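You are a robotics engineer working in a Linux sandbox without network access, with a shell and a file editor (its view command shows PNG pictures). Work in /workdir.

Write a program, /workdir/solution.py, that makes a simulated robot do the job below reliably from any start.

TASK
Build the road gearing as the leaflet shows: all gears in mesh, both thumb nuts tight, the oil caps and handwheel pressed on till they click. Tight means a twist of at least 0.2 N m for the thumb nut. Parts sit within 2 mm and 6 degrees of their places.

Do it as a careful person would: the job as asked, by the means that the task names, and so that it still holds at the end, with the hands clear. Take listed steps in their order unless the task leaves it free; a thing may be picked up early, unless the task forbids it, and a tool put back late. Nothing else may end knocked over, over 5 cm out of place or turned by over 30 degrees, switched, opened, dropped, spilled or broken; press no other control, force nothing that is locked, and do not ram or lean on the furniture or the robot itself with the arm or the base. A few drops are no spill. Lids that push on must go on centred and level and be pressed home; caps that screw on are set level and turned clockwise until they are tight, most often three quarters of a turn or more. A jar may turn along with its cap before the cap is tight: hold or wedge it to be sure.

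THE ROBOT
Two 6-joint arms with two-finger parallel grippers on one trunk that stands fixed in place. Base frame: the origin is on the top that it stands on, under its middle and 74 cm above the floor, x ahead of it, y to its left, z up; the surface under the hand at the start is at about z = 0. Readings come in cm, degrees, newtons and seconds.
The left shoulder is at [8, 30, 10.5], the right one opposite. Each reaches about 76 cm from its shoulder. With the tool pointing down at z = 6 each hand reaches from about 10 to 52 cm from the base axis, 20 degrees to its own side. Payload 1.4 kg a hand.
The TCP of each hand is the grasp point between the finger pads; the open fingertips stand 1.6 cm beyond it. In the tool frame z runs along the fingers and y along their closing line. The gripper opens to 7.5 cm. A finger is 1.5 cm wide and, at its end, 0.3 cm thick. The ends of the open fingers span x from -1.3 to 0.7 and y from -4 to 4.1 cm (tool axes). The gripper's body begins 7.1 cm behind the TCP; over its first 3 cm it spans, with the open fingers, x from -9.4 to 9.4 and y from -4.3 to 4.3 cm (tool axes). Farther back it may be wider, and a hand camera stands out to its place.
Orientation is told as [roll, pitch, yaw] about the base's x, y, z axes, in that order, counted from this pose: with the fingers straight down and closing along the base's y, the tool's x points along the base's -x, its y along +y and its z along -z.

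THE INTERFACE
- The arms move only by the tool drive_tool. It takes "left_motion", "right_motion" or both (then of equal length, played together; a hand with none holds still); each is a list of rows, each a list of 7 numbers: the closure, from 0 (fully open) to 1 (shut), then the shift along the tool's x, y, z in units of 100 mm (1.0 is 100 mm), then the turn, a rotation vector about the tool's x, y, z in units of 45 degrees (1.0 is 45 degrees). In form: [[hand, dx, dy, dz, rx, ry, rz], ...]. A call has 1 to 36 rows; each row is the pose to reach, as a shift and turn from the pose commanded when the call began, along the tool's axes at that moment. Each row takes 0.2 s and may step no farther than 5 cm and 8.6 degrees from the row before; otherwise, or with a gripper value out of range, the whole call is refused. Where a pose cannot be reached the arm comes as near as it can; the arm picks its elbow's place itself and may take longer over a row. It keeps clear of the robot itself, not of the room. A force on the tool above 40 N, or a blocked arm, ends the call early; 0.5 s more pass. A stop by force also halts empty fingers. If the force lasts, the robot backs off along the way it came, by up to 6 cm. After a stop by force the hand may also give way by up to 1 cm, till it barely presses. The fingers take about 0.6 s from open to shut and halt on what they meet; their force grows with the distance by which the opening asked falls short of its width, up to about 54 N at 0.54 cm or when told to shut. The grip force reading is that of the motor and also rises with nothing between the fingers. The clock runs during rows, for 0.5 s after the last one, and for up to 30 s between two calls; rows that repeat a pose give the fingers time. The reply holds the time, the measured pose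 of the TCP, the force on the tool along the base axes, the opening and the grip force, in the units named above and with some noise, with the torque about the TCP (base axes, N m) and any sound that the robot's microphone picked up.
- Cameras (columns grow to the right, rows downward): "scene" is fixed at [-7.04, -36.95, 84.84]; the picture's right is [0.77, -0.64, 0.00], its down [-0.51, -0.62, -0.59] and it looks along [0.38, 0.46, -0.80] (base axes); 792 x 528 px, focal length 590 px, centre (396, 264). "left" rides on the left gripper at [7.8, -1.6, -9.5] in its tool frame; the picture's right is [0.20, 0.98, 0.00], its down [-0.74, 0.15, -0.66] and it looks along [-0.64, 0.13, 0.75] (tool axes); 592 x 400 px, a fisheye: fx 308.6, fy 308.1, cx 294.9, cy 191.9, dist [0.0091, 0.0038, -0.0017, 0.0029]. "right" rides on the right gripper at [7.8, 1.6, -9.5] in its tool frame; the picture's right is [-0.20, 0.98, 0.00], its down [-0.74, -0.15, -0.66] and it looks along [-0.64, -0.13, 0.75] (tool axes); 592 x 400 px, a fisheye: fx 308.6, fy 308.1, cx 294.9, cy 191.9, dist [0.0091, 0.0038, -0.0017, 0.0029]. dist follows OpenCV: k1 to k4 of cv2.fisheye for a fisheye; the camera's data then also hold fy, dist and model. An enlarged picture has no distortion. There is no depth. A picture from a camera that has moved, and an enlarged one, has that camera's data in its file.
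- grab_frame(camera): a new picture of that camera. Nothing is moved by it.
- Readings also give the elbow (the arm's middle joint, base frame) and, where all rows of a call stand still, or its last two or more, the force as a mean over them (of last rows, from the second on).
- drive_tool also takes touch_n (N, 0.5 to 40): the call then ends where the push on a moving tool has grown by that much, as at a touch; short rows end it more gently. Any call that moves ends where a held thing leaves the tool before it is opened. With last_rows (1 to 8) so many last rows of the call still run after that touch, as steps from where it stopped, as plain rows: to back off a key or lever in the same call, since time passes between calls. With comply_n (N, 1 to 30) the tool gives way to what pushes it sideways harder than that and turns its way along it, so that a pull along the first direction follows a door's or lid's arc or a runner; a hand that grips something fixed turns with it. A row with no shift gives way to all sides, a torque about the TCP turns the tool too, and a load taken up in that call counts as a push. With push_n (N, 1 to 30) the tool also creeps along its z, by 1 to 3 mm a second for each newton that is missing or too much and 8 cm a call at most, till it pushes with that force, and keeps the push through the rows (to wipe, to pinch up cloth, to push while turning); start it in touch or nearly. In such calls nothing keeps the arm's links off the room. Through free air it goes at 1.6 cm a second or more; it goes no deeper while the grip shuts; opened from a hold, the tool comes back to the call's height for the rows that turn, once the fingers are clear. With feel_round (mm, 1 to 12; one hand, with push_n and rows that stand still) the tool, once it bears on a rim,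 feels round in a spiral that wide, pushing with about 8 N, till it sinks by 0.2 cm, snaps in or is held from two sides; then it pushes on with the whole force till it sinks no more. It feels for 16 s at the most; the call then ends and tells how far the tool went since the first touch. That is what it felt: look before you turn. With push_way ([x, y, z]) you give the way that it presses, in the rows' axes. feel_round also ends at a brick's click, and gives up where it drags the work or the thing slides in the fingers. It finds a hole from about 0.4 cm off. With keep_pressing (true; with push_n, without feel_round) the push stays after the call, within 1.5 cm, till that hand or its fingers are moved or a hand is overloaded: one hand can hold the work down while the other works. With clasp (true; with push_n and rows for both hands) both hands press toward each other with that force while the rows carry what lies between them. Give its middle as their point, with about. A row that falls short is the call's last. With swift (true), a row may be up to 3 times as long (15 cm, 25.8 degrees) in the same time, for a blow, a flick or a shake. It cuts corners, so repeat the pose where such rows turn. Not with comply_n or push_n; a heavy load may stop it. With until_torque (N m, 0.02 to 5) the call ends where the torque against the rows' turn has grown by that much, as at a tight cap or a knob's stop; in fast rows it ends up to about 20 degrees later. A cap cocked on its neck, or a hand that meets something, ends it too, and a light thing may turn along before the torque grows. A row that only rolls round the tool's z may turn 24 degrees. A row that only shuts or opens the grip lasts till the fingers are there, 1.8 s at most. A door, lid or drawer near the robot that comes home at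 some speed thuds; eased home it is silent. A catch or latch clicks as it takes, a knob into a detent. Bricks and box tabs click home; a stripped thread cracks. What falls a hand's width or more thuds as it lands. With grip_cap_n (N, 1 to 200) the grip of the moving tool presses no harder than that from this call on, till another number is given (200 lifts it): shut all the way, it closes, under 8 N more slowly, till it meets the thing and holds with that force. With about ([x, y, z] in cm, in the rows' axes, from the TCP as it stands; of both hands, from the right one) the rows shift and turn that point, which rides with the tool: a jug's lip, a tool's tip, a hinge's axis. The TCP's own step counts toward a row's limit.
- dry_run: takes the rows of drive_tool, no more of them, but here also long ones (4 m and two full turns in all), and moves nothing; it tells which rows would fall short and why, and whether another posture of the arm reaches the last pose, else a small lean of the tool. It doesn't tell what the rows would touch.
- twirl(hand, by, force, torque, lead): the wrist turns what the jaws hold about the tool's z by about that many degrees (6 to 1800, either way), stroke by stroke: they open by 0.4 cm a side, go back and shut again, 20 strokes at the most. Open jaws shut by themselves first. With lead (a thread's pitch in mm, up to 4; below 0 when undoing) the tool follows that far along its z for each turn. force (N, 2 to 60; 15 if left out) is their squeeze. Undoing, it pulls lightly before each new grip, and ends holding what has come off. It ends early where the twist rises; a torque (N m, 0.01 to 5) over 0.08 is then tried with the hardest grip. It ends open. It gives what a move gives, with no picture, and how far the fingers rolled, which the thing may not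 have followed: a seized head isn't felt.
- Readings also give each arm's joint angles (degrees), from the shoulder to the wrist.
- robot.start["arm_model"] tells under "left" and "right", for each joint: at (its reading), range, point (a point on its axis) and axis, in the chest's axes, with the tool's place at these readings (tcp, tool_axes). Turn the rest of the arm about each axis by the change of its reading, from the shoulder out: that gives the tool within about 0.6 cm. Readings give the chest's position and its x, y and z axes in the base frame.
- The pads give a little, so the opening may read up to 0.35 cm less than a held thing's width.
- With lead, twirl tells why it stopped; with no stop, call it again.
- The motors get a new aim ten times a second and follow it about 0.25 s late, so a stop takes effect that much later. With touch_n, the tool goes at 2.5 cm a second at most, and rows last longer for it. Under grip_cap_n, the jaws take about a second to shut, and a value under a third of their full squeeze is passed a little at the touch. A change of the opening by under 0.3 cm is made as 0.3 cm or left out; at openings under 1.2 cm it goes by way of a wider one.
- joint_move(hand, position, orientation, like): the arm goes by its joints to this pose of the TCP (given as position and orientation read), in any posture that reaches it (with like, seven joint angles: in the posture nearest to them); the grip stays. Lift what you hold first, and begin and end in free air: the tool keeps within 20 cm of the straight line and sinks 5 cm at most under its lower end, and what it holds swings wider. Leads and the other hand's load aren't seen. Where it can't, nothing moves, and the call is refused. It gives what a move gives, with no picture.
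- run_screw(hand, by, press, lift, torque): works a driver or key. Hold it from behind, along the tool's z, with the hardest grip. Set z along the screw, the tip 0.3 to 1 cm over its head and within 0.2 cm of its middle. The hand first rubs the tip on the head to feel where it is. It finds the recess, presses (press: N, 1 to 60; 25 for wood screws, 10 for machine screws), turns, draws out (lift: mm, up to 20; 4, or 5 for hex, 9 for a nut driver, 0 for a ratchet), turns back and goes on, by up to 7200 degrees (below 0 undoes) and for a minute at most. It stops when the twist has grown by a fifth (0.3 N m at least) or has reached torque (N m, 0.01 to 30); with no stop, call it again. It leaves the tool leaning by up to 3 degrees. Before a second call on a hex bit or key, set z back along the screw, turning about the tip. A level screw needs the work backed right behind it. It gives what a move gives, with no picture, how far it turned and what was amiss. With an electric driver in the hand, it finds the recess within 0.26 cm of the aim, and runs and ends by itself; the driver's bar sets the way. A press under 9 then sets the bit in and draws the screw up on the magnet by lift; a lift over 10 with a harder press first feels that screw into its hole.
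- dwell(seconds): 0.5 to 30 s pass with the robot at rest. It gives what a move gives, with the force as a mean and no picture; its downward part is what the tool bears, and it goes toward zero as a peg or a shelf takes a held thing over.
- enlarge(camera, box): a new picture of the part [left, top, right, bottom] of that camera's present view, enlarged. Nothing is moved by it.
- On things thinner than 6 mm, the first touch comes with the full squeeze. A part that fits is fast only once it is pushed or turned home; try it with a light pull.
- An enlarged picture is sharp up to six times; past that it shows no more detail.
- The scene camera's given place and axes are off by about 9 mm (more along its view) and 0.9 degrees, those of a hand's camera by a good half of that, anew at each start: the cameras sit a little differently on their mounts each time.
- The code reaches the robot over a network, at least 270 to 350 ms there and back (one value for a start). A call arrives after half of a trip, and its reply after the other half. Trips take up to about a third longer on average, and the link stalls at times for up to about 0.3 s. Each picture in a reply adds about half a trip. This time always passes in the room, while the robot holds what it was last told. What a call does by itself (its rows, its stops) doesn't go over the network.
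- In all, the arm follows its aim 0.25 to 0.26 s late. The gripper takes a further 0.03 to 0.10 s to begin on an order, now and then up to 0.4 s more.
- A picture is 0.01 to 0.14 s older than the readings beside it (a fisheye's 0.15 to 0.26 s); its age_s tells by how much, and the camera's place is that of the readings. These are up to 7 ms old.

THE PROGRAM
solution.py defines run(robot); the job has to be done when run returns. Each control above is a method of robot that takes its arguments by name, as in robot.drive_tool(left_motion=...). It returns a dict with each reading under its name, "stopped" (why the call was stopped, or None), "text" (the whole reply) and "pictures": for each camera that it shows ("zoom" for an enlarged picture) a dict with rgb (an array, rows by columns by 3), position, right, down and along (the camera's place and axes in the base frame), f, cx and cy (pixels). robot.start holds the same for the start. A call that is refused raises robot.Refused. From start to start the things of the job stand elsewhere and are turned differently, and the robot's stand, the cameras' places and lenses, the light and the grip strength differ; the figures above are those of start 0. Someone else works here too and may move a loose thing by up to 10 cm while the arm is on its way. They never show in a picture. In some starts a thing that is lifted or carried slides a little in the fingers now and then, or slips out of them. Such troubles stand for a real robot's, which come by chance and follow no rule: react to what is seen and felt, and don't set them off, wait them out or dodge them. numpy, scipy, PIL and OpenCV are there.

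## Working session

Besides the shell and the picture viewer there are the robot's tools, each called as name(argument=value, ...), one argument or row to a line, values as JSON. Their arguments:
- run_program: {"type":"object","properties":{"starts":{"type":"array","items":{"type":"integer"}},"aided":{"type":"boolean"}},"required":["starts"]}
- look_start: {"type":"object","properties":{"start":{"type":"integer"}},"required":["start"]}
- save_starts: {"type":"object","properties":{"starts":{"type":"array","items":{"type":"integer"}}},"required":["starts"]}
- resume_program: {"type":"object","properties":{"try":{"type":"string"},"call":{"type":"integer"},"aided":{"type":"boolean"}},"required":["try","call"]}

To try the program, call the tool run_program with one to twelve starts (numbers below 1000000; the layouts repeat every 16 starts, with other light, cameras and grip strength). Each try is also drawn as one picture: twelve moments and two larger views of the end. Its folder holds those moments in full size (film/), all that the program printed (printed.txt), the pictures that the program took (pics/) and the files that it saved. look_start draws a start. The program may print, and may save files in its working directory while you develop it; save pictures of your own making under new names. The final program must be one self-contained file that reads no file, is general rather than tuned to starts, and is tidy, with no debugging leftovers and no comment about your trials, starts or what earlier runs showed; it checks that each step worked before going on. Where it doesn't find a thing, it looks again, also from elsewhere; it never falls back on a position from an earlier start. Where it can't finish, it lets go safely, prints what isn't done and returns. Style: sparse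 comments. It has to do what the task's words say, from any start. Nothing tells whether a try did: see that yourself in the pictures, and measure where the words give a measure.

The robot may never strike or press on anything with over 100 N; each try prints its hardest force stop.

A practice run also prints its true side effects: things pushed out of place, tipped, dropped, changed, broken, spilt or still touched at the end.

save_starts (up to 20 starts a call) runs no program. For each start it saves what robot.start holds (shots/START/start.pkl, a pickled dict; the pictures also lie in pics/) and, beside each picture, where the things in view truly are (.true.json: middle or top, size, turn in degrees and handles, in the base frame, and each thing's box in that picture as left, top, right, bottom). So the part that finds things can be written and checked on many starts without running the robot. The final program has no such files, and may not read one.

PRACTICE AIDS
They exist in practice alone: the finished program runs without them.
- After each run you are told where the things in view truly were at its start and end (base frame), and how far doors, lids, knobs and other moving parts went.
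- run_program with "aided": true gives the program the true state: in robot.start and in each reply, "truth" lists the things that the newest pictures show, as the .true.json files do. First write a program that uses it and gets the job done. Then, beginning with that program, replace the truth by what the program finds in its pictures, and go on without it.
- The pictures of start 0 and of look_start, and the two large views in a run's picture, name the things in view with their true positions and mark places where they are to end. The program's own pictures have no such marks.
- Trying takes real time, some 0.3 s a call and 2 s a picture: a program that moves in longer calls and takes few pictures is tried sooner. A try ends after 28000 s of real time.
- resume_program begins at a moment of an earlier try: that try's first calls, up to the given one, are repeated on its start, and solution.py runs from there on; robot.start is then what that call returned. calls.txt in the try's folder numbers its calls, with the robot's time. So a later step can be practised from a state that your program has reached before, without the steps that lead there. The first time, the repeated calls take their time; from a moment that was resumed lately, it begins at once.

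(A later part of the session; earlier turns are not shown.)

```bash
cd /workdir && ./lg 022_start6 3 70 150 | grep -v "stopped:" | cut -c1-150; cat show; sed -n 1,80p exp/devlib.py
```

```text
CHECKPOINT 3 call 203 t 406.5 real 300
MOUNT stub axle -7.15 right cost 0.0 from [9.03, -21.21, 3.65] to [0.0, -7.15, 2.0] slant [0.0, 0.0] t 406.5
#112   look [0.58] [-0.16, -0.43, -0.38]
  descent [0.0, 0.04, 0.12] F [0.5, -1.0, 1.0]
  gap 1.11 of 1.2 force 28.3 [0.5, 0.3, 0.7]
  bed 201 0.7
  sight [-0.12, 0.04, -0.14] [-0.22, -0.35, 0.14]
#113 #114   hold 0.41 foot [-0.01, 0.07, -0.06] turn [-0.5, -0.95, 0.0]
  at [[0.02, 0.26, 2.77]]
  lower [-0.3, 0.15, 2.88] F [0.0, 0.2, 0.1] M [0.01, 0.04, 0.02]
  lower [-0.19, 0.06, 2.89] F [-0.4, 0.6, -0.9] M [0.0, 0.04, -0.05]
  lower [-0.38, -0.02, 2.89] F [0.4, -0.1, -0.4] M [-0.03, 0.02, -0.03]
  lower [-0.11, 0.02, 2.82] F [-1.5, -0.5, -1.0] M [-0.05, 0.02, 0.01]
  lower [-0.24, -0.12, 2.85] F [0.0, -0.7, -0.8] M [0.0, 0.04, -0.02]
  lower [-0.39, -0.31, 2.91] F [0.2, -0.2, -0.3] M [-0.02, -0.02, -0.01]
  lower [0.26, 0.11, 2.81] F [-0.1, -0.2, -0.1] M [-0.02, 0.05, -0.02]
  lower [0.1, -0.01, 2.78] F [-0.7, -0.4, -0.4] M [0.03, 0.0, -0.01]
  lower [-0.18, -0.19, 2.95] F [-0.7, -1.2, -1.4] M [0.02, 0.01, 0.02]
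  bed 196 0.68
  sight [-0.13, 0.01, -0.19] [-0.2, -0.41, 0.18]
#115 #116   hold 0.43 foot [-0.21, -0.25, 0.74] turn [3.47, -5.77, 0.22]
  at [[0.09, 0.03, 1.99]]
  lower [-0.15, -0.1, 2.31] F [1.5, -0.2, -0.3] M [0.0, 0.01, 0.04]
  lower [-0.35, -0.21, 2.04] F [-0.8, -2.0, -1.1] M [-0.02, 0.04, -0.01]
  lower [-0.43, -0.31, 2.14] F [0.3, 0.0, -0.6] M [-0.01, 0.02, 0.0]
  lower [-0.12, 0.12, 1.96] F [-1.3, -1.4, -0.5] M [0.03, 0.01, 0.01]
  lower [-0.18, 0.01, 1.95] F [-0.9, 0.0, -1.3] M [0.03, 0.05, -0.03]
  lower [0.22, -0.09, 1.84] F [-0.7, -0.9, -1.0] M [0.0, 0.05, 0.01]
  lower [0.08, -0.01, 0.52] F [0.2, 0.4, -0.9] M [0.03, 0.01, 0.01]
  lower [0.46, 0.24, -0.26] F [1.5, 0.4, 2.6] M [-0.06, 0.02, 0.01]
  bed 208 0.75
  sight [-0.12, 0.1, -0.16] [-0.27, -0.5, 0.0]
#117 #118   placed [0.03, -0.01, -0.62] tilt 1.78 0.09
  bed 147 0.89
  sight [0.2, 0.0, -0.17] [-0.44, 0.18, -0.38]
#119 #120   placed [-0.14, 0.12, -0.85] tilt 5.23 0.55
TROUBLE the stub axle is not in its place  ['advance:2202', 'insert:2237', 'confirm:2283']
MOUNT stub axle -7.15 right cost 0.06 from [0.09, -7.22, 4.39] to [0.0, -7.15, 2.0] slant [5.23, 0.0] t 560.2
#121   look [0.14] [0.33, -0.42, 0.11]
TROUBLE the stub axle is not where it was  ['advance:2199', 'fetch:2006', 'recheck:1757']
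#122   found stub axle [-2.67, -3.8, 3.23] 0.9
  found None [-3.0, -2.38, 0.0] 0.55
#127   look [0.71] [0.37, 0.2, 0.06]
RELAY stub axle -7.15 right cost 6.56 from [-2.3, -3.59, 3.2] to [-22.0, -10.0, 0.0] slant [30.02, 60.0] t 577.4
#128   look [0.68] [0.19, -0.09, 0.09]
  descent [0.04, 0.06, 0.08] F [-0.3, -0.1, 1.1]
  gap 1.07 of 1.2 force 27.4 [-0.4, 0.8, 0.9]
TROUBLE there is no clear way for the right arm  ['advance:2204', 'set_down:2103', 'go:1578']
MOUNT stub axle -7.15 left cost 4.6 from [-2.18, -3.84, 6.28] to [0.0, -7.15, 2.0] slant [35.83, 54.0] t 602.1
#129   look [0.09] [0.71, 0.87, 0.08]
TROUBLE the stub axle is not where it was  ['advance:2199', 'fetch:2006', 'recheck:1757']
#130   hold 0.57 foot [0.21, 0.05, 0.08] turn [-0.18, 0.71, -0.3]
  lower [0.19, 0.19, 0.37] F [0.2, -0.1, -1.0] M [0.0, -0.03, -0.02]
#!/bin/bash
# ./show RUNDIR "1 2 3" [cols] [size]
cd /workdir; ./py -c "
from dev import *
show('/workdir/runs/$1',[int(x) for x in '$2'.split()],'a',${3:-4},${4:-440})"
import pickle, time, os, traceback, signal, threading
BORN, LAST, LIMIT = time.time(), [time.time()], [4500]
class Overdue(BaseException): pass
def watchdog(*a):
    if time.time() - LAST[0] > 400 or time.time() - BORN > LIMIT[0]:
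        log('WATCHDOG', ''.join(traceback.format_stack(a[1])[-8:])); save(); os._exit(3)
def guard():
    try: signal.signal(signal.SIGALRM, watchdog); signal.setitimer(signal.ITIMER_REAL, 10, 10)
    except ValueError:
        import sys; me = threading.get_ident()
        def loop():
            while True: time.sleep(10); watchdog(0, sys._current_frames()[me])
        threading.Thread(target=loop, daemon=True).start()
LOG, JOB = [], [None]
def log(*a):
    if a[0] == 'TROUBLE': a = (*a, [f'{f.name}:{f.lineno}' for f in traceback.extract_tb(a[1].__traceback__)][1:])
    with open('log.txt', 'a') as f: print(*[(np.round(np.asarray(x, float), 2) + 0).tolist() if isinstance(x, (np.ndarray, float, np.floating)) or isinstance(x, list) and x and isinstance(x[0], float) else x for x in a], file=f)
def note(tag, v, kind=None, fit=None):
    if tag in ('identify',): return
    job = JOB[0]; arm = v.arm; d = dict(tag=tag, f=v.f, c=v.c, k=v.k, T=v.T, read=v.read, q=getattr(v, 'q', None), kind=kind and kind.name, fit=fit and fit.T, score=fit and fit.score, call=job and job.robot.n)
    same = next((e for e in LOG[-8:] if e.get('id') == id(v) and e['sum'] == float(v.img[::9, ::9].sum())), None)
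    d.update(id=id(v), sum=float(v.img[::9, ::9].sum()), rgb=same['rgb'] if same else cv2.imencode('.jpg', v.img.astype(np.uint8), [1, 95, cv2.IMWRITE_JPEG_SAMPLING_FACTOR, cv2.IMWRITE_JPEG_SAMPLING_FACTOR_444])[1])
    if arm: d.update(h=arm.name, gap=arm.gap, tool=arm.T, mount=arm.mount(), lens=arm.lens, hold=arm.hold, load=arm.load and arm.load.kind.name)
    if job: d.update(parts=[(p.kind.name, p.T, bool(p.seat)) for p in job.parts])
    LOG.append(d)
    if tag != 'guess': log('   #%d' % (len(LOG) - 1), tag)
def save():
    pickle.dump(LOG, open('log.pkl', 'wb'))
class Counted:
    def __init__(self, robot, n=0): guard(); self.r, self.n, self.start, self.Refused, self.t, self.last = robot, n, robot.start, robot.Refused, 0, None
    def __getattr__(self, name):
        f = getattr(self.r, name)
        def call(**k):
            self.n += 1; LAST[0] = time.time(); out = f(**k); LAST[0] = time.time(); self.t = out.get('t', self.t); self.last = out
            if out.get('heard'): log('   HEARD', out['heard'], 'call', self.n)
            return out
        return call
KINDS_BY_NAME = {k.name: k for k in KIT}
class Pk(pickle.Pickler):
    def persistent_id(self, o):
        if isinstance(o, Counted): return 'robot'
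        if isinstance(o, (Turned, Bridge)): return 'kind:' + o.name
        if isinstance(o, type) and globals().get(o.__name__) is o: return 'cls:' + o.__name__
        if isinstance(o, np.ndarray) and o.ndim == 3 and o.size > 500000: return 'cells' if o.dtype == float else 'img:%d:%d' % o.shape[:2]
def checkpoint(job, name):
    for a in job.arms: a.reply = {k: v for k, v in a.reply.items() if k != 'pictures'}
    job.calls = job.robot.n
    Pk(open(f'state_{name}.pkl', 'wb')).dump(job); log('CHECKPOINT', name, 'call', job.robot.n, 't', job.robot.t, 'real', round(time.time() - BORN))
def restore(robot, path):
    class Up(pickle.Unpickler):
        def persistent_load(self, p):
            if p == 'cells': m = np.arange(-256, 257) * .25; return np.stack([*np.meshgrid(m, m), np.zeros((513, 513))], -1)
            if p[:4] == 'img:': return np.zeros((*map(int, p.split(':')[1:]), 3), np.float32)
            return robot if p == 'robot' else KINDS_BY_NAME[p[5:]] if p[:5] == 'kind:' else globals()[p[4:]]
    job = Up(open(path, 'rb')).load()
    for a in job.arms: a.__dict__.setdefault('caution', CAUTION)
    job.__dict__.setdefault('refuted', []); job.__dict__.setdefault('block', np.eye(4))
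    return job
```

```bash
cd /workdir && ./show 022_start6 "112 113 114 115 116 117 118 119 120 121 122 127" 4 440; ./lg 022_start6 3 200 150 | grep -v "stopped:" | sed -n 50,110p | cut -c1-150
```

```text
#129   look [0.09] [0.71, 0.87, 0.08]
TROUBLE the stub axle is not where it was  ['advance:2199', 'fetch:2006', 'recheck:1757']
#130   hold 0.57 foot [0.21, 0.05, 0.08] turn [-0.18, 0.71, -0.3]
  lower [0.19, 0.19, 0.37] F [0.2, -0.1, -1.0] M [0.0, -0.03, -0.02]
  lower [0.21, 0.33, 0.3] F [0.3, 0.3, 3.4] M [0.01, -0.06, 0.0]
#131   found None [12.0, 20.62, 0.0] 0.55
  found None [-19.88, -14.25, 0.0] 0.55
sweep [-9.75, 16.0, 0.0] ['stub axle']
#132 sweep [-19.5, -20.25, 0.0] ['stub axle']
#133   found None [-22.0, -8.88, 0.0] 0.55
  found None [12.38, -35.38, 0.0] 0.55
  found None [-13.62, -48.5, 0.0] 0.55
sweep [6.75, 6.75, 0.0] ['stub axle']
#140   found None [11.5, 19.38, 0.0] 0.55
sweep [-18.25, 22.5, 0.0] ['stub axle']
#141   found None [-23.12, 24.75, 0.0] 0.55
  found None [-14.0, 48.5, 0.0] 0.55
sweep [-15.0, -37.0, 0.0] ['stub axle']
#148   found None [-23.25, -8.25, 0.0] 0.55
  found None [-23.88, -43.75, 0.0] 0.55
  found None [24.62, -46.12, 0.0] 0.55
sweep [-24.25, -34.5, 0.0] ['stub axle']
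#155   found None [-22.25, -10.12, 0.0] 0.55
  found None [-25.75, -9.12, 0.0] 0.55
  found None [-20.0, -40.38, 0.0] 0.55
sweep [-15.5, 38.75, 0.0] ['stub axle']
#156   found None [-23.12, 24.12, 0.0] 0.55
  found None [18.75, 47.75, 0.0] 0.55
  found None [-25.0, 45.25, 0.0] 0.55
sweep [3.25, -17.25, 0.0] ['stub axle']
#163   found None [-25.12, -9.88, 0.0] 0.55
  found None [-23.25, -23.62, 0.0] 0.55
  found None [25.0, -38.12, 0.0] 0.55
sweep [-24.25, 36.5, 0.0] ['stub axle']
#164   found None [-23.5, 25.62, 0.0] 0.55
  found None [-2.0, 34.88, 0.0] 0.55
  found None [-7.25, 36.0, 0.0] 0.55
  found None [-3.5, 40.12, 0.0] 0.55
  found None [6.0, 41.12, 0.0] 0.55
  found None [11.38, 45.75, 0.0] 0.55
sweep [10.25, -32.5, 0.0] ['stub axle']
#165 sweep [21.5, -6.75, 0.0] ['stub axle']
#166   found None [-4.0, -23.38, 0.0] 0.55
  found None [5.75, -24.38, 0.0] 0.55
  found None [-26.25, -10.5, 0.0] 0.55
  found stub axle [32.93, 30.45, 0.63] 0.57
  found None [31.38, 29.75, 0.0] 0.55
#180   look [0.02] [0.07, -0.63, -0.04]
TROUBLE the stub axle is not where it was  ['advance:2192', 'inspect:1773', 'recheck:1757']
#181   found None [9.25, 17.38, 0.0] 0.55
  found None [27.88, 21.88, 0.0] 0.55
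  found None [-19.88, -14.25, 0.0] 0.55
sweep [0.75, 22.75, 0.0] ['stub axle']
#182   found None [-22.88, 23.75, 0.0] 0.55
  found None [-24.75, 45.88, 0.0] 0.55
sweep [-6.0, 40.0, 0.0] ['stub axle']
#184 sweep [34.25, 51.5, 0.0] ['stub axle']
#185 sweep [7.0, 7.5, 0.0] ['stub axle']
#186 sweep [-18.25, 38.0, 0.0] ['stub axle']
#187   found None [-23.12, 25.12, 0.0] 0.55
  found None [16.38, 47.25, 0.0] 0.55
```

View /workdir/v/a.png

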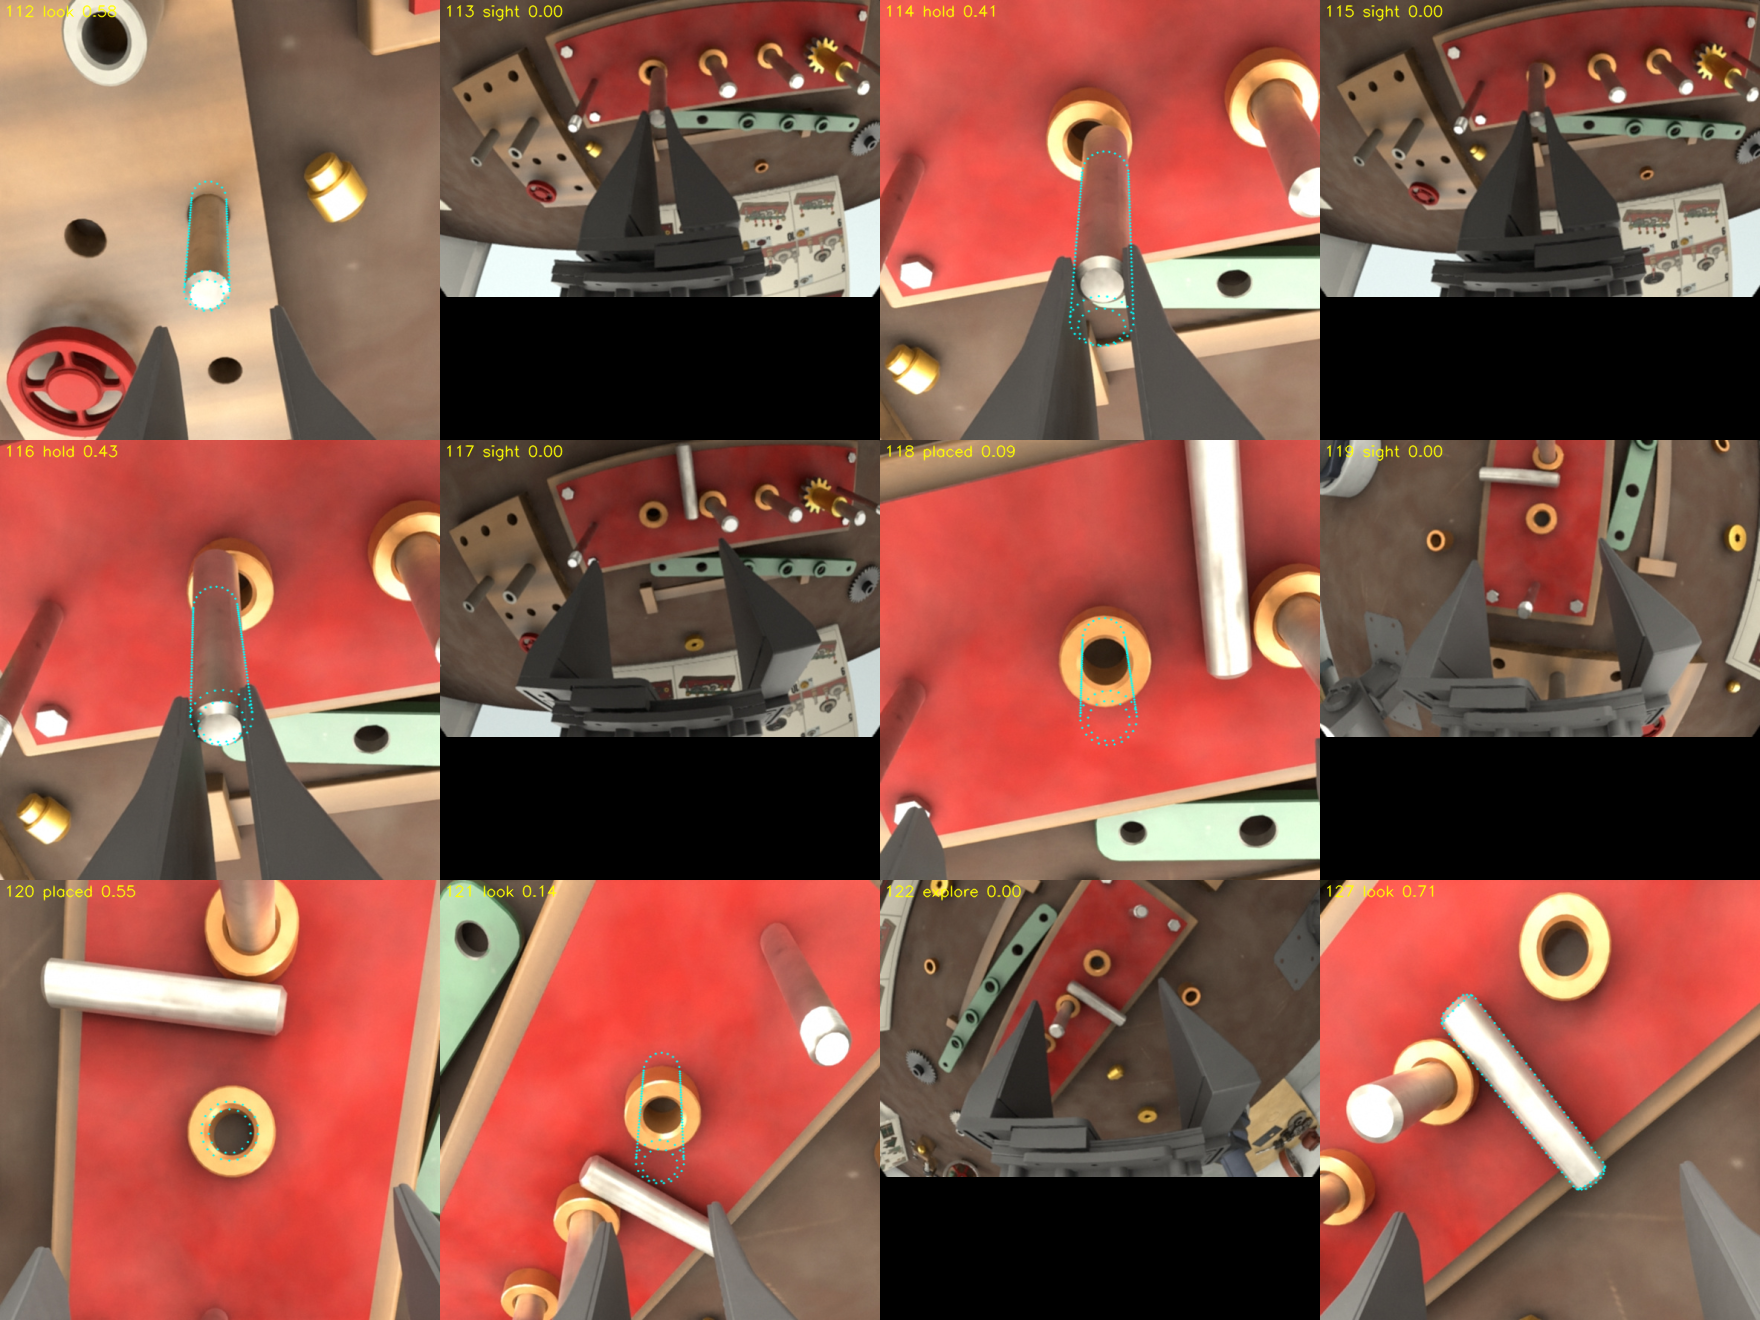

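```bash
cd /workdir && ./lg 022_start10 15 220 170 | grep -v "stopped:" | grep -v "found None" | grep -v "^  bed\|^  bridge" | cut -c1-150 | head -120
```

```text
CHECKPOINT 15 call 660 t 1454.5 real 1322
#174   look [0.44] [-0.58, -0.14, -0.23]
#175   look [0.48] [-0.53, -0.13, -0.3]
#176   look [0.44] [-0.41, -0.44, 0.09]
MOUNT oil cap 3.04 left cost 5.27 from [8.06, -16.53, 0.86] to [0.0, 3.04, 8.73] slant [17.96, 72.0] t 1469.9
#177   look [0.56] [0.39, -0.11, 0.23]
  descent [0.0, -0.1, 0.14] F [-1.2, 0.3, 1.2]
  gap 1.58 of 1.7 force 26.8 [0.7, -0.2, 0.5]
  sight [0.0, -0.13, -0.03] [-0.12, 0.04, 0.19]
#178 #179   hold 0.69 foot [0.13, 0.01, -0.06] turn [-0.07, 0.02, -0.22]
  at [[0.0, -0.02, 0.81]]
  touch [0.0, -0.05, 0.12] [-0.9, 0.1, 2.0]
  peck [0.06, -0.02, 0.08] [0.3, -0.3, 3.4]
  sight [0.02, -0.07, -0.02] [0.1, -0.02, 0.5]
#180 #181   hold 0.67 foot [0.0, 0.0, 0.0] turn [0.03, -0.02, 0.08]
  at [[0.01, -0.01, 0.97]]
  touch [0.03, -0.08, 0.12] [0.1, -0.6, 2.0]
  peck [0.03, -0.09, 0.07] [-0.2, -0.1, 4.1]
  sight [-0.04, -0.09, -0.01] [-0.03, -0.05, 0.43]
#182 #183   hold 0.69 foot [0.0, 0.0, 0.0] turn [0.01, -0.03, 0.03]
  at [[0.08, -0.17, 0.84]]
  touch [-0.03, -0.11, 0.07] [0.3, -0.3, 1.4]
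  peck [0.01, -0.13, 0.04] [0.3, -0.2, 2.8]
  sight [-0.07, -0.12, 0.08] [-0.08, -0.08, 0.18]
#184 #185   hold 0.69 foot [0.0, 0.0, 0.0] turn [0.02, 0.01, 0.07]
  at [[0.09, 0.12, 0.95]]
  touch [0.05, 0.03, -0.02] [-1.9, 0.5, 1.4]
  peck [-0.01, 0.07, -0.11] [-2.7, 1.5, 2.7]
  sight [-0.04, -0.13, 0.06] [0.21, -0.11, 0.4]
#186 #187   hold 0.67 foot [0.0, 0.0, -0.01] turn [0.0, -0.22, 0.0]
  at [[-0.18, 0.02, 0.89]]
  touch [-0.01, -0.04, 0.06] [-0.3, 1.0, 2.6]
  peck [-0.01, -0.09, -0.01] [0.1, -0.4, 3.7]
  sight [0.01, -0.12, -0.09] [0.01, -0.09, 0.49]
#188 #189   hold 0.67 foot [0.0, 0.0, 0.0] turn [0.02, -0.03, 0.04]
  at [[0.14, -0.09, 0.86]]
  touch [0.07, -0.09, 0.23] [-0.2, -0.6, 0.9]
  peck [0.03, -0.13, 0.19] [-1.1, -0.9, 4.9]
  sight [-0.05, -0.11, 0.04] [0.01, -0.04, 0.35]
#190 #191   hold 0.69 foot [0.0, 0.0, 0.0] turn [0.0, 0.02, 0.0]
  at [[-0.06, 0.12, 0.77]]
  touch [0.02, 0.02, -0.09] [-1.4, -0.1, 1.5]
  peck [-0.05, -0.02, -0.2] [0.3, 1.1, 2.7]
  sight [-0.07, -0.06, 0.05] [-0.05, -0.1, 0.33]
#192 #193   hold 0.66 foot [0.0, 0.0, 0.0] turn [0.02, -0.05, 0.05]
  at [[-0.07, -0.13, 0.9]]
  touch [0.04, 0.01, 0.04] [-0.3, 0.5, 0.1]
  peck [0.08, -0.02, -0.02] [-0.4, -0.9, 3.0]
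TROUBLE the oil cap does not go on  ['advance:2202', 'insert:2235']
MOUNT oil cap 3.04 left cost 1.03 from [-0.04, 2.99, 11.6] to [0.0, 3.04, 8.73] slant [6.42, 6.0] t 1609.5
#194   look [0.1] [0.79, -0.3, 0.27]
TROUBLE the oil cap is not where it was  ['advance:2199', 'fetch:2006', 'recheck:1757']
RELAY oil cap 3.04 right cost 10.84 from [-12.93, -27.14, 0.87] to [-10.19, -2.92, 0.85] slant [0.27, 0.0] t 1621.2
#195   look [0.53] [0.35, 0.21, 0.14]
  descent [-0.03, 0.0, 0.02] F [-0.4, 0.8, 0.9]
  gap 1.58 of 1.7 force 25.6 [0.7, -0.6, 0.3]
#196   hold 0.64 foot [-0.07, 0.03, 0.02] turn [0.0, 0.22, 0.05]
  lower [-0.07, 0.06, 0.2] F [0.2, 2.8, 0.6] M [-0.02, 0.01, -0.04]
  lower [-0.02, -0.16, 0.16] F [-0.3, -2.3, -0.6] M [0.03, -0.05, 0.03]
#197   look [0.47] [0.39, 0.2, 0.1]
MOUNT oil cap 3.04 right cost 5.6 from [-9.64, -3.96, 0.85] to [0.0, 3.04, 8.73] slant [35.94, 54.0] t 1665.3
#198   look [0.56] [0.17, 0.1, 0.09]
  descent [-0.02, -0.03, 0.01] F [0.5, 0.1, 0.7]
  gap 1.56 of 1.7 force 25.9 [0.3, -0.3, 1.2]
  sight [-0.22, 0.17, -0.24] [-0.31, -0.44, -0.09]
#199 #200   hold 0.67 foot [0.06, 0.03, 0.0] turn [0.09, 0.21, 0.12]
  at [[0.07, -0.1, 0.88]]
  touch [0.33, 0.12, 0.18] [2.3, 0.8, 0.8]
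  peck [0.57, 0.19, -0.23] [0.0, -1.9, 4.8]
  sight [-0.2, 0.23, -0.31] [-0.33, -0.47, -0.07]
#201 #202   hold 0.25 foot [-0.02, -0.07, 0.0] turn [-0.08, 0.56, -0.11]
  at [[-0.02, -0.08, 0.8]]
  touch [0.05, 0.18, 0.2] [0.9, 0.7, 0.6]
  peck [0.15, 0.28, 0.06] [0.7, 2.6, 4.3]
  sight [-0.22, 0.25, -0.23] [-0.38, -0.43, -0.1]
#203 #204   hold 0.26 foot [0.09, 0.04, -0.11] turn [0.05, -1.08, 0.07]
  at [[0.0, -0.15, 0.86]]
  touch [-0.01, 0.2, 0.28] [0.5, 1.3, 1.7]
  peck [0.05, 0.28, 0.12] [0.9, 1.0, 3.9]
  sight [-0.21, 0.25, -0.21] [-0.3, -0.41, -0.06]
#205 #206   hold 0.29 foot [0.33, 0.07, -1.31] turn [1.05, -18.49, 2.02]
TROUBLE the oil cap has shifted too far in the fingers  ['advance:2202', 'insert:2223']
MOUNT oil cap 3.04 left cost 1.16 from [0.43, 2.5, 11.57] to [0.0, 3.04, 8.73] slant [13.26, 6.0] t 1736.5
#207   look [0.14] [0.56, 0.95, 0.14]
TROUBLE the oil cap is not where it was  ['advance:2199', 'fetch:2006', 'recheck:1757']
RESCUE 0.3 oil cap opening 2.2 width 1.7
RELAY oil cap 3.04 left cost 5.2 from [2.67, -17.94, 0.85] to [-13.19, -5.92, 0.85] slant [14.01, 4.04] t 1750.6
#208   look [0.58] [0.3, -0.08, 0.24]
  descent [-0.01, -0.06, 0.35] F [-0.3, 0.2, 1.6]
  gap 1.56 of 1.7 force 26.7 [0.0, -0.1, 2.6]
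#209   hold 0.58 foot [-0.04, 0.0, 0.02] turn [0.0, 0.45, -0.5]
  lower [0.02, 0.0, 0.21] F [-0.4, -0.5, -0.3] M [-0.02, -0.02, 0.01]
  lower [-0.02, 0.04, 0.23] F [0.5, -0.8, -0.2] M [0.03, -0.02, -0.01]
#210   look [0.43] [-0.45, 0.0, 0.38]
MOUNT oil cap 3.04 right cost 5.32 from [-13.48, -6.96, 0.85] to [0.0, 3.04, 8.73] slant [42.01, 48.0] t 1789.9
   HEARD thud call 846
#211   look [0.6] [-0.07, 0.23, 0.21]
  descent [-0.06, 0.07, -0.04] F [0.4, 1.3, 0.1]
  gap 1.56 of 1.7 force 26.7 [-0.8, -0.4, 0.9]
  sight [-0.08, 0.13, -0.15] [-0.13, -0.23, -0.2]
#212 #213   hold 0.69 foot [0.08, 0.04, 0.03] turn [0.08, 0.44, 0.09]
  at [[-0.12, -0.11, 0.71]]
  touch [0.02, -0.02, -0.05] [1.7, 0.0, 2.6]
  peck [0.54, -0.3, -1.04] [0.3, -0.4, 2.1]
  lower [0.51, -0.31, -0.51] F [-0.5, -2.3, 0.1] M [0.05, 0.02, -0.01]
  sight [-0.2, 0.18, -0.27] [-0.24, -0.38, -0.1]
#214 #215   placed [0.15, 0.2, -0.17] tilt 3.12 0.15
  sight [-0.15, 0.04, -0.08] [-0.06, -0.24, -0.22]
#216 #217   placed [-0.13, 0.26, -0.84] tilt 2.31 0.17
#218 TROUBLE the oil cap is not in its place  ['advance:2202', 'insert:2237', 'confirm:2283']
MOUNT oil cap 3.04 left cost 1.17 from [0.01, 3.76, 9.6] to [0.0, 3.04, 8.73] slant [10.55, 6.0] t 1849.7
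#219   look [0.64] [-0.01, 0.0, -0.06]
  descent [0.01, 0.08, -0.05] F [1.2, -0.1, 0.0]
  gap 1.62 of 1.7 force 26.2 [0.1, -0.4, -0.5]
TROUBLE the oil cap slipped out of the fingers  ['advance:2199', 'fetch:2033', 'lift:977', 'trace:966', 'follow:948', 'play:943', 'drive:927']
  sight [-0.03, -0.07, -0.05] [0.01, -0.01, 0.03]
#220 #221   placed [0.09, 0.04, -1.14] tilt 0.73 0.32
  sight [0.05, -0.12, -0.07] [0.06, 0.02, -0.16]
#222 #223   placed [-0.17, 0.2, -0.61] tilt 1.48 0.16
#224 MOUNT oil cap 3.04 left cost 1.04 from [-0.04, 3.84, 9.88] to [0.0, 3.04, 8.73] slant [10.04, 6.0] t 1884.0
```

```bash
cd /workdir && ./show 022_start10 "178 179 181 185 193 194 199 200 202 206 213 215 217 218 219 221" 4 440; ./lg 022_start10 15 320 170 | grep -v "stopped:" | grep -v "found None" | grep -v "^  bed\|^  bridge" | cut -c1-150 | sed -n 121,150p
```

```text
#225   look [0.62] [0.14, -0.01, -0.29]
  descent [0.02, 0.07, -0.05] F [-1.0, 0.0, 1.0]
  gap 1.62 of 1.7 force 26.4 [-1.0, 1.1, 0.7]
TROUBLE the oil cap slipped out of the fingers  ['advance:2199', 'fetch:2033', 'lift:977', 'trace:966', 'follow:948', 'play:943', 'drive:927']
  sight [-0.01, -0.05, -0.03] [-0.02, 0.0, -0.11]
#226 #227   placed [-0.19, -0.04, -0.81] tilt 0.63 0.16
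  sight [0.03, -0.11, -0.01] [0.11, 0.08, -0.11]
#228 #229   placed [-0.12, 0.25, -0.78] tilt 2.87 0.17
#230 MOUNT oil cap 3.04 left cost 1.1 from [-0.02, 3.84, 9.85] to [0.0, 3.04, 8.73] slant [10.25, 6.0] t 1910.6
#231   look [0.64] [0.1, -0.03, -0.29]
  descent [-0.02, 0.03, -0.09] F [0.5, -0.8, 1.2]
  gap 1.6 of 1.7 force 28.2 [2.1, -0.8, 0.1]
TROUBLE the oil cap slipped out of the fingers  ['advance:2202', 'insert:2216', 'go:1579', 'travel:957', 'follow:948', 'play:943', 'drive:927']
  sight [-0.06, -0.04, -0.03] [-0.07, -0.04, -0.08]
#232 #233   placed [-0.19, 0.04, -0.78] tilt 1.96 0.18
  sight [0.09, -0.12, -0.05] [0.15, 0.02, -0.12]
#234 #235   placed [-0.01, 0.16, -0.94] tilt 1.36 0.13
#236 FAILED Traceback (most recent call last):
  File "solution.py", line 2159, in complete
    self.advance(seat)
    ~~~~~~~~~~~~^^^^^^
  File "solution.py", line 2202, in advance
    self.insert(plan)
    ~~~~~~~~~~~^^^^^^
  File "solution.py", line 2216, in insert
    self.go(arm, arm.inverse(shifted(like, (up + 1.5) * EZ)))
    ~~~~~~~^^^^^^^^^^^^^^^^^^^^^^^^^^^^^^^^^^^^^^^^^^^^^^^^^^
  File "solution.py", line 1579, in go
    arm.travel(stops, 3.0 if arm.load else 4.0)
    ~~~~~~~~~~^^^^^^^^^^^^^^^^^^^^^^^^^^^^^^^^^
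```

View /workdir/v/a.png

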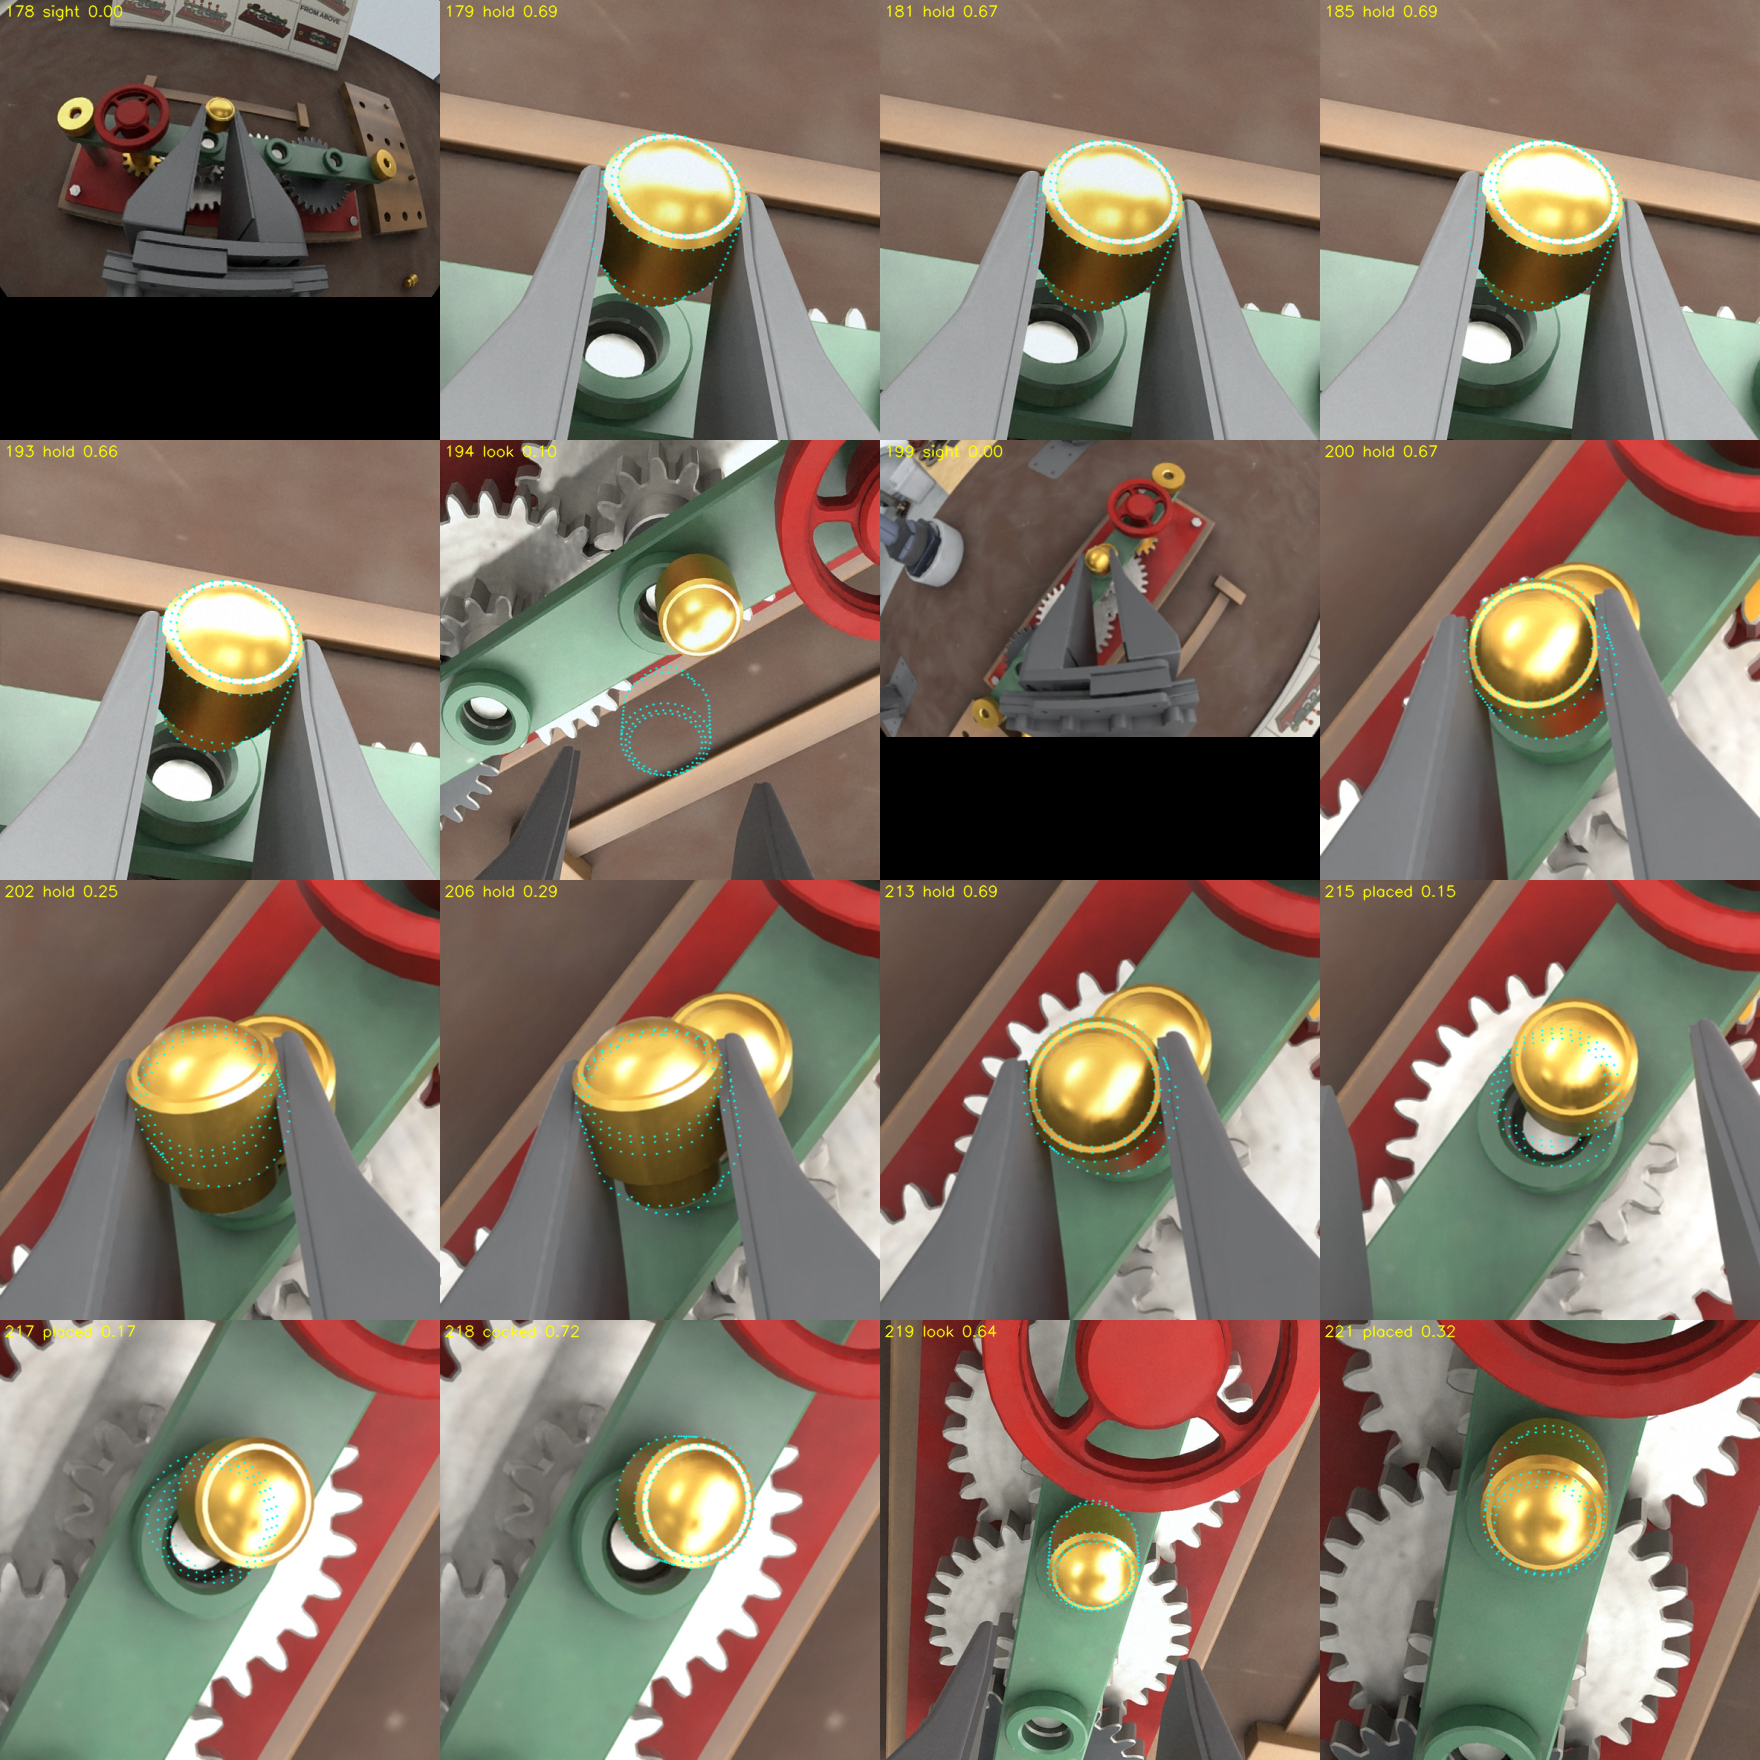

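```bash
cd /workdir && for s in 0 7; do echo == $s; ./lg 022_start$s 15 420 170 | grep -v "stopped:" | grep -v "found None" | grep -v "^  bed\|^  bridge\|descent\|gap \|lean\|look\|  sight" | cut -c1-140 | head -62; done
```

```text
== 0
CHECKPOINT 15 call 607 t 1397.6 real 1272
RESCUE 0.0 oil cap opening 2.4 width 1.7
RELAY oil cap 3.04 right cost 1.01 from [-8.83, -20.1, 0.85] to [-12.45, -4.95, 0.85] slant [8.0, 9.34] t 1413.7
#165   hold 0.58 foot [-0.02, 0.01, 0.1] turn [-0.02, -0.09, -0.18]
  lower [0.08, -0.01, 0.06] F [-0.4, -0.6, -0.1] M [-0.03, 0.0, 0.02]
  lower [-0.02, -0.08, 0.05] F [-0.2, -0.5, -0.3] M [-0.03, 0.01, -0.02]
MOUNT oil cap 3.04 left cost 4.51 from [-12.77, -4.1, 0.85] to [0.0, 3.04, 8.73] slant [17.84, 72.0] t 1450.2
#168 #169   hold 0.7 foot [0.05, 0.01, 0.07] turn [-0.18, -0.12, -0.58]
  at [[0.03, -0.02, 0.74]]
  touch [0.03, -0.02, -0.18] [-0.9, -0.4, 0.9]
  peck [-0.02, -0.16, -0.34] [-1.1, -2.7, 1.4]
  lower [0.05, -0.15, 0.19] F [-0.9, -0.9, 1.9] M [-0.02, 0.03, 0.0]
#170 #171   placed [-0.2, -0.11, -0.18] tilt 0.42 0.71
PRESS oil cap left 1.52 t 1502.0
   HEARD snap call 670
#173 #174   placed [-0.1, 0.07, 0.08] tilt 0.27 0.69
CHECKPOINT 16 call 675 t 1535.4 real 1409
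RESCUE 0.0 oil cap opening 2.8 width 2.19
RELAY oil cap -2.05 right cost 1.89 from [-8.2, -30.99, 0.9] to [-13.19, 0.08, 0.85] slant [1.17, 1.19] t 1535.4
#176   hold 0.5 foot [0.03, -0.01, 0.04] turn [0.34, -1.47, 0.1]
  lower [-0.1, 0.02, 0.13] F [0.6, -1.8, 0.1] M [-0.03, 0.02, -0.02]
  lower [-0.05, -0.07, 0.11] F [-0.5, -0.4, -0.2] M [-0.03, 0.03, -0.01]
MOUNT oil cap -2.05 right cost 5.42 from [-13.42, -1.26, 0.85] to [0.0, -2.05, 8.73] slant [42.12, 48.0] t 1574.9
#179 #180   hold 0.68 foot [0.23, -0.01, 0.06] turn [0.67, 0.14, 0.75]
  at [[0.04, -0.03, 0.88]]
  touch [0.03, -0.04, -0.14] [-0.3, -0.5, 0.0]
  peck [0.02, -0.05, -0.33] [-0.8, -0.8, 2.8]
  lower [0.0, 0.02, 0.27] F [0.2, -0.2, 0.9] M [-0.04, 0.03, 0.01]
  lower [-0.03, 0.09, 0.26] F [0.1, -0.6, 2.4] M [-0.07, -0.01, 0.0]
  lower [-0.09, 0.15, 0.27] F [0.3, 0.2, 1.8] M [-0.05, 0.01, 0.0]
  lower [0.04, 0.0, 0.19] F [-1.1, 0.0, 1.0] M [-0.02, -0.01, 0.01]
#181 #182   placed [-0.04, 0.0, 0.03] tilt 0.58 0.67
PRESS oil cap left 1.62 t 1637.2
   HEARD snap call 736
#184 #185   placed [-0.02, 0.02, -0.07] tilt 0.34 0.67
CHECKPOINT 17 call 741 t 1674.8 real 1565
RESCUE 0.0 oil cap opening 2.8 width 1.7
RELAY oil cap -7.15 right cost 5.59 from [-13.11, -30.7, 0.9] to [-14.97, 1.63, 0.85] slant [17.39, 16.78] t 1674.8
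#187   hold 0.24 foot [-0.16, 0.16, 0.2] turn [1.51, 5.74, -5.94]
  lower [-0.07, -0.15, 0.09] F [0.3, -0.9, -0.5] M [-0.01, 0.02, -0.02]
  lower [-0.09, -0.12, 0.04] F [-0.4, -0.4, 3.4] M [-0.07, 0.0, 0.0]
MOUNT oil cap -7.15 left cost 6.69 from [-15.68, 2.33, 0.86] to [0.0, -7.15, 8.73] slant [41.59, 48.0] t 1717.0
#190 #191   hold 0.72 foot [0.09, -0.01, 0.09] turn [-0.1, 0.39, -0.11]
  at [[0.05, 0.02, 0.77]]
  touch [0.05, -0.09, 0.0] [0.1, -0.3, 0.5]
  peck [0.1, -0.06, -0.37] [1.1, 0.0, 3.3]
  lower [0.05, -0.15, 0.2] F [1.3, 0.3, 1.0] M [0.05, -0.05, 0.0]
#192 #193   placed [0.04, -0.01, 0.16] tilt 1.18 0.67
PRESS oil cap left 1.81 t 1769.3
   HEARD snap call 803
#195 #196   placed [0.0, 0.02, 0.04] tilt 0.38 0.67
CHECKPOINT end call 810 t 1820.0 real 1704
END ALL DONE t 1820.0 calls 810
== 7
CHECKPOINT 15 call 636 t 1459.0 real 1343
MOUNT oil cap 3.04 left cost 5.08 from [17.92, -2.34, 0.87] to [0.0, 3.04, 8.73] slant [23.73, 66.0] t 1472.4
#184 #185   hold 0.73 foot [0.06, -0.01, -0.02] turn [0.03, 0.08, 0.07]
  at [[-0.02, -0.01, 0.72]]
  touch [-0.01, -0.03, 0.12] [0.3, -0.2, 0.9]
  peck [0.03, -0.01, 0.06] [-0.1, -0.2, 2.8]
#186 #187   hold 0.74 foot [0.0, 0.0, 0.01] turn [0.01, 0.06, 0.02]
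  at [[0.0, 0.05, 0.8]]
  touch [-0.02, -0.04, 0.15] [-0.1, -0.2, 1.9]
  peck [-0.03, -0.04, 0.1] [0.9, 0.4, 3.3]
#188 #189   hold 0.73 foot [0.0, 0.0, -0.01] turn [0.0, 0.0, 0.0]
  at [[0.05, -0.15, 0.95]]
  touch [0.05, -0.02, 0.18] [1.2, -0.1, 2.6]
  peck [0.12, 0.05, 0.14] [-0.8, -2.1, 2.8]
#190 #191   hold 0.74 foot [0.0, 0.0, 0.0] turn [0.01, -0.02, 0.03]
  at [[0.08, -0.11, 0.87]]
  touch [0.01, -0.16, 0.08] [-0.5, -1.5, 1.3]
  peck [0.11, -0.02, 0.02] [-0.2, -1.5, 3.0]
#192 #193   hold 0.72 foot [0.0, 0.0, 0.0] turn [-0.02, -0.02, -0.05]
  at [[-0.34, 0.05, 0.89]]
  touch [-0.02, 0.07, 0.03] [-0.9, 0.4, 1.1]
  peck [-0.09, 0.16, -0.31] [0.0, -0.2, 2.2]
#194 #195   hold 0.75 foot [0.0, 0.0, 0.01] turn [-0.01, -0.01, -0.03]
  at [[0.1, -0.05, 0.9]]
  touch [0.1, 0.0, 0.05] [0.5, 0.3, 1.9]
  peck [0.07, -0.01, 0.02] [-0.4, -0.1, 4.1]
#196 #197   hold 0.74 foot [0.01, 0.0, -0.01] turn [0.02, -0.04, 0.05]
  at [[-0.01, 0.13, 0.9]]
  touch [0.04, -0.01, 0.07] [0.2, 0.3, 1.3]
  peck [0.06, 0.03, 0.02] [-0.2, -0.6, 2.8]
#198 #199   hold 0.73 foot [0.0, 0.0, 0.01] turn [0.0, 0.05, -0.01]
  at [[-0.09, -0.11, 0.75]]
  touch [0.07, 0.09, 0.11] [-0.7, -0.3, 1.6]
  peck [0.04, 0.11, 0.08] [0.0, -0.2, 2.5]
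TROUBLE the oil cap does not go on  ['advance:2202', 'insert:2235']
MOUNT oil cap 3.04 left cost 1.04 from [-0.08, 2.94, 11.16] to [0.0, 3.04, 8.73] slant [11.88, 12.0] t 1625.2
TROUBLE the oil cap is not where it was  ['advance:2199', 'fetch:2006', 'recheck:1757']
MOUNT oil cap 3.04 left cost 5.43 from [17.17, -9.71, 0.85] to [0.0, 3.04, 8.73] slant [42.0, 48.0] t 1636.5
#202 #203   hold 0.74 foot [-0.17, -0.02, 0.06] turn [0.14, 0.21, 0.16]
  at [[0.53, -0.04, 2.02]]
  touch [0.71, 0.0, 1.16] [2.9, 1.1, 12.6]
   HEARD snap call 758
  peck [0.67, 0.05, 0.94] [3.3, 1.2, 13.4]
#204 #205   hold 0.37 foot [0.29, 0.08, 0.15] turn [0.07, -4.13, 0.08]
  at [[0.29, -0.12, 1.81]]
  touch [0.08, -0.16, 0.8] [3.4, -0.6, 16.1]
  peck [-0.01, -0.14, 0.48] [1.4, 0.7, 16.9]
#206 #207   hold 0.59 foot [0.33, 0.0, -0.32] turn [-0.07, -1.37, -0.09]
TROUBLE the oil cap has shifted too far in the fingers  ['advance:2202', 'insert:2223']
MOUNT oil cap 3.04 left cost 1.09 from [-0.07, 2.84, 11.44] to [0.0, 3.04, 8.73] slant [10.77, 12.0] t 1702.2
TROUBLE the oil cap is not where it was  ['advance:2199', 'fetch:2006', 'recheck:1757']
RELAY oil cap 3.04 right cost 9.32 from [-9.5, -32.27, 0.86] to [-11.97, -4.37, 0.85] slant [0.55, 0.0] t 1717.0
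#210   hold 0.61 foot [0.04, 0.03, -0.01] turn [0.0, 0.61, 0.05]
  lower [-0.01, -0.08, 0.29] F [0.2, -0.4, -0.8] M [-0.02, 0.01, 0.02]
  lower [-0.07, -0.16, 0.27] F [-0.6, -2.3, -0.2] M [-0.01, -0.02, 0.04]
MOUNT oil cap 3.04 left cost 5.06 from [-12.74, -3.88, 0.86] to [0.0, 3.04, 8.73] slant [23.25, 66.0] t 1757.6
#213 #214   hold 0.29 foot [-0.61, 0.13, 0.6] turn [-0.06, -5.79, 0.02]
  at [[0.04, 0.16, 1.13]]
  touch [0.09, 0.22, 0.51] [-4.3, 2.2, 5.9]
  peck [0.06, 0.27, 0.4] [-4.6, 3.0, 6.2]
#215 #216   hold 0.31 foot [-0.09, 0.01, 0.03] turn [-0.02, -3.98, -0.06]
  at [[-0.02, -0.06, 1.07]]
```

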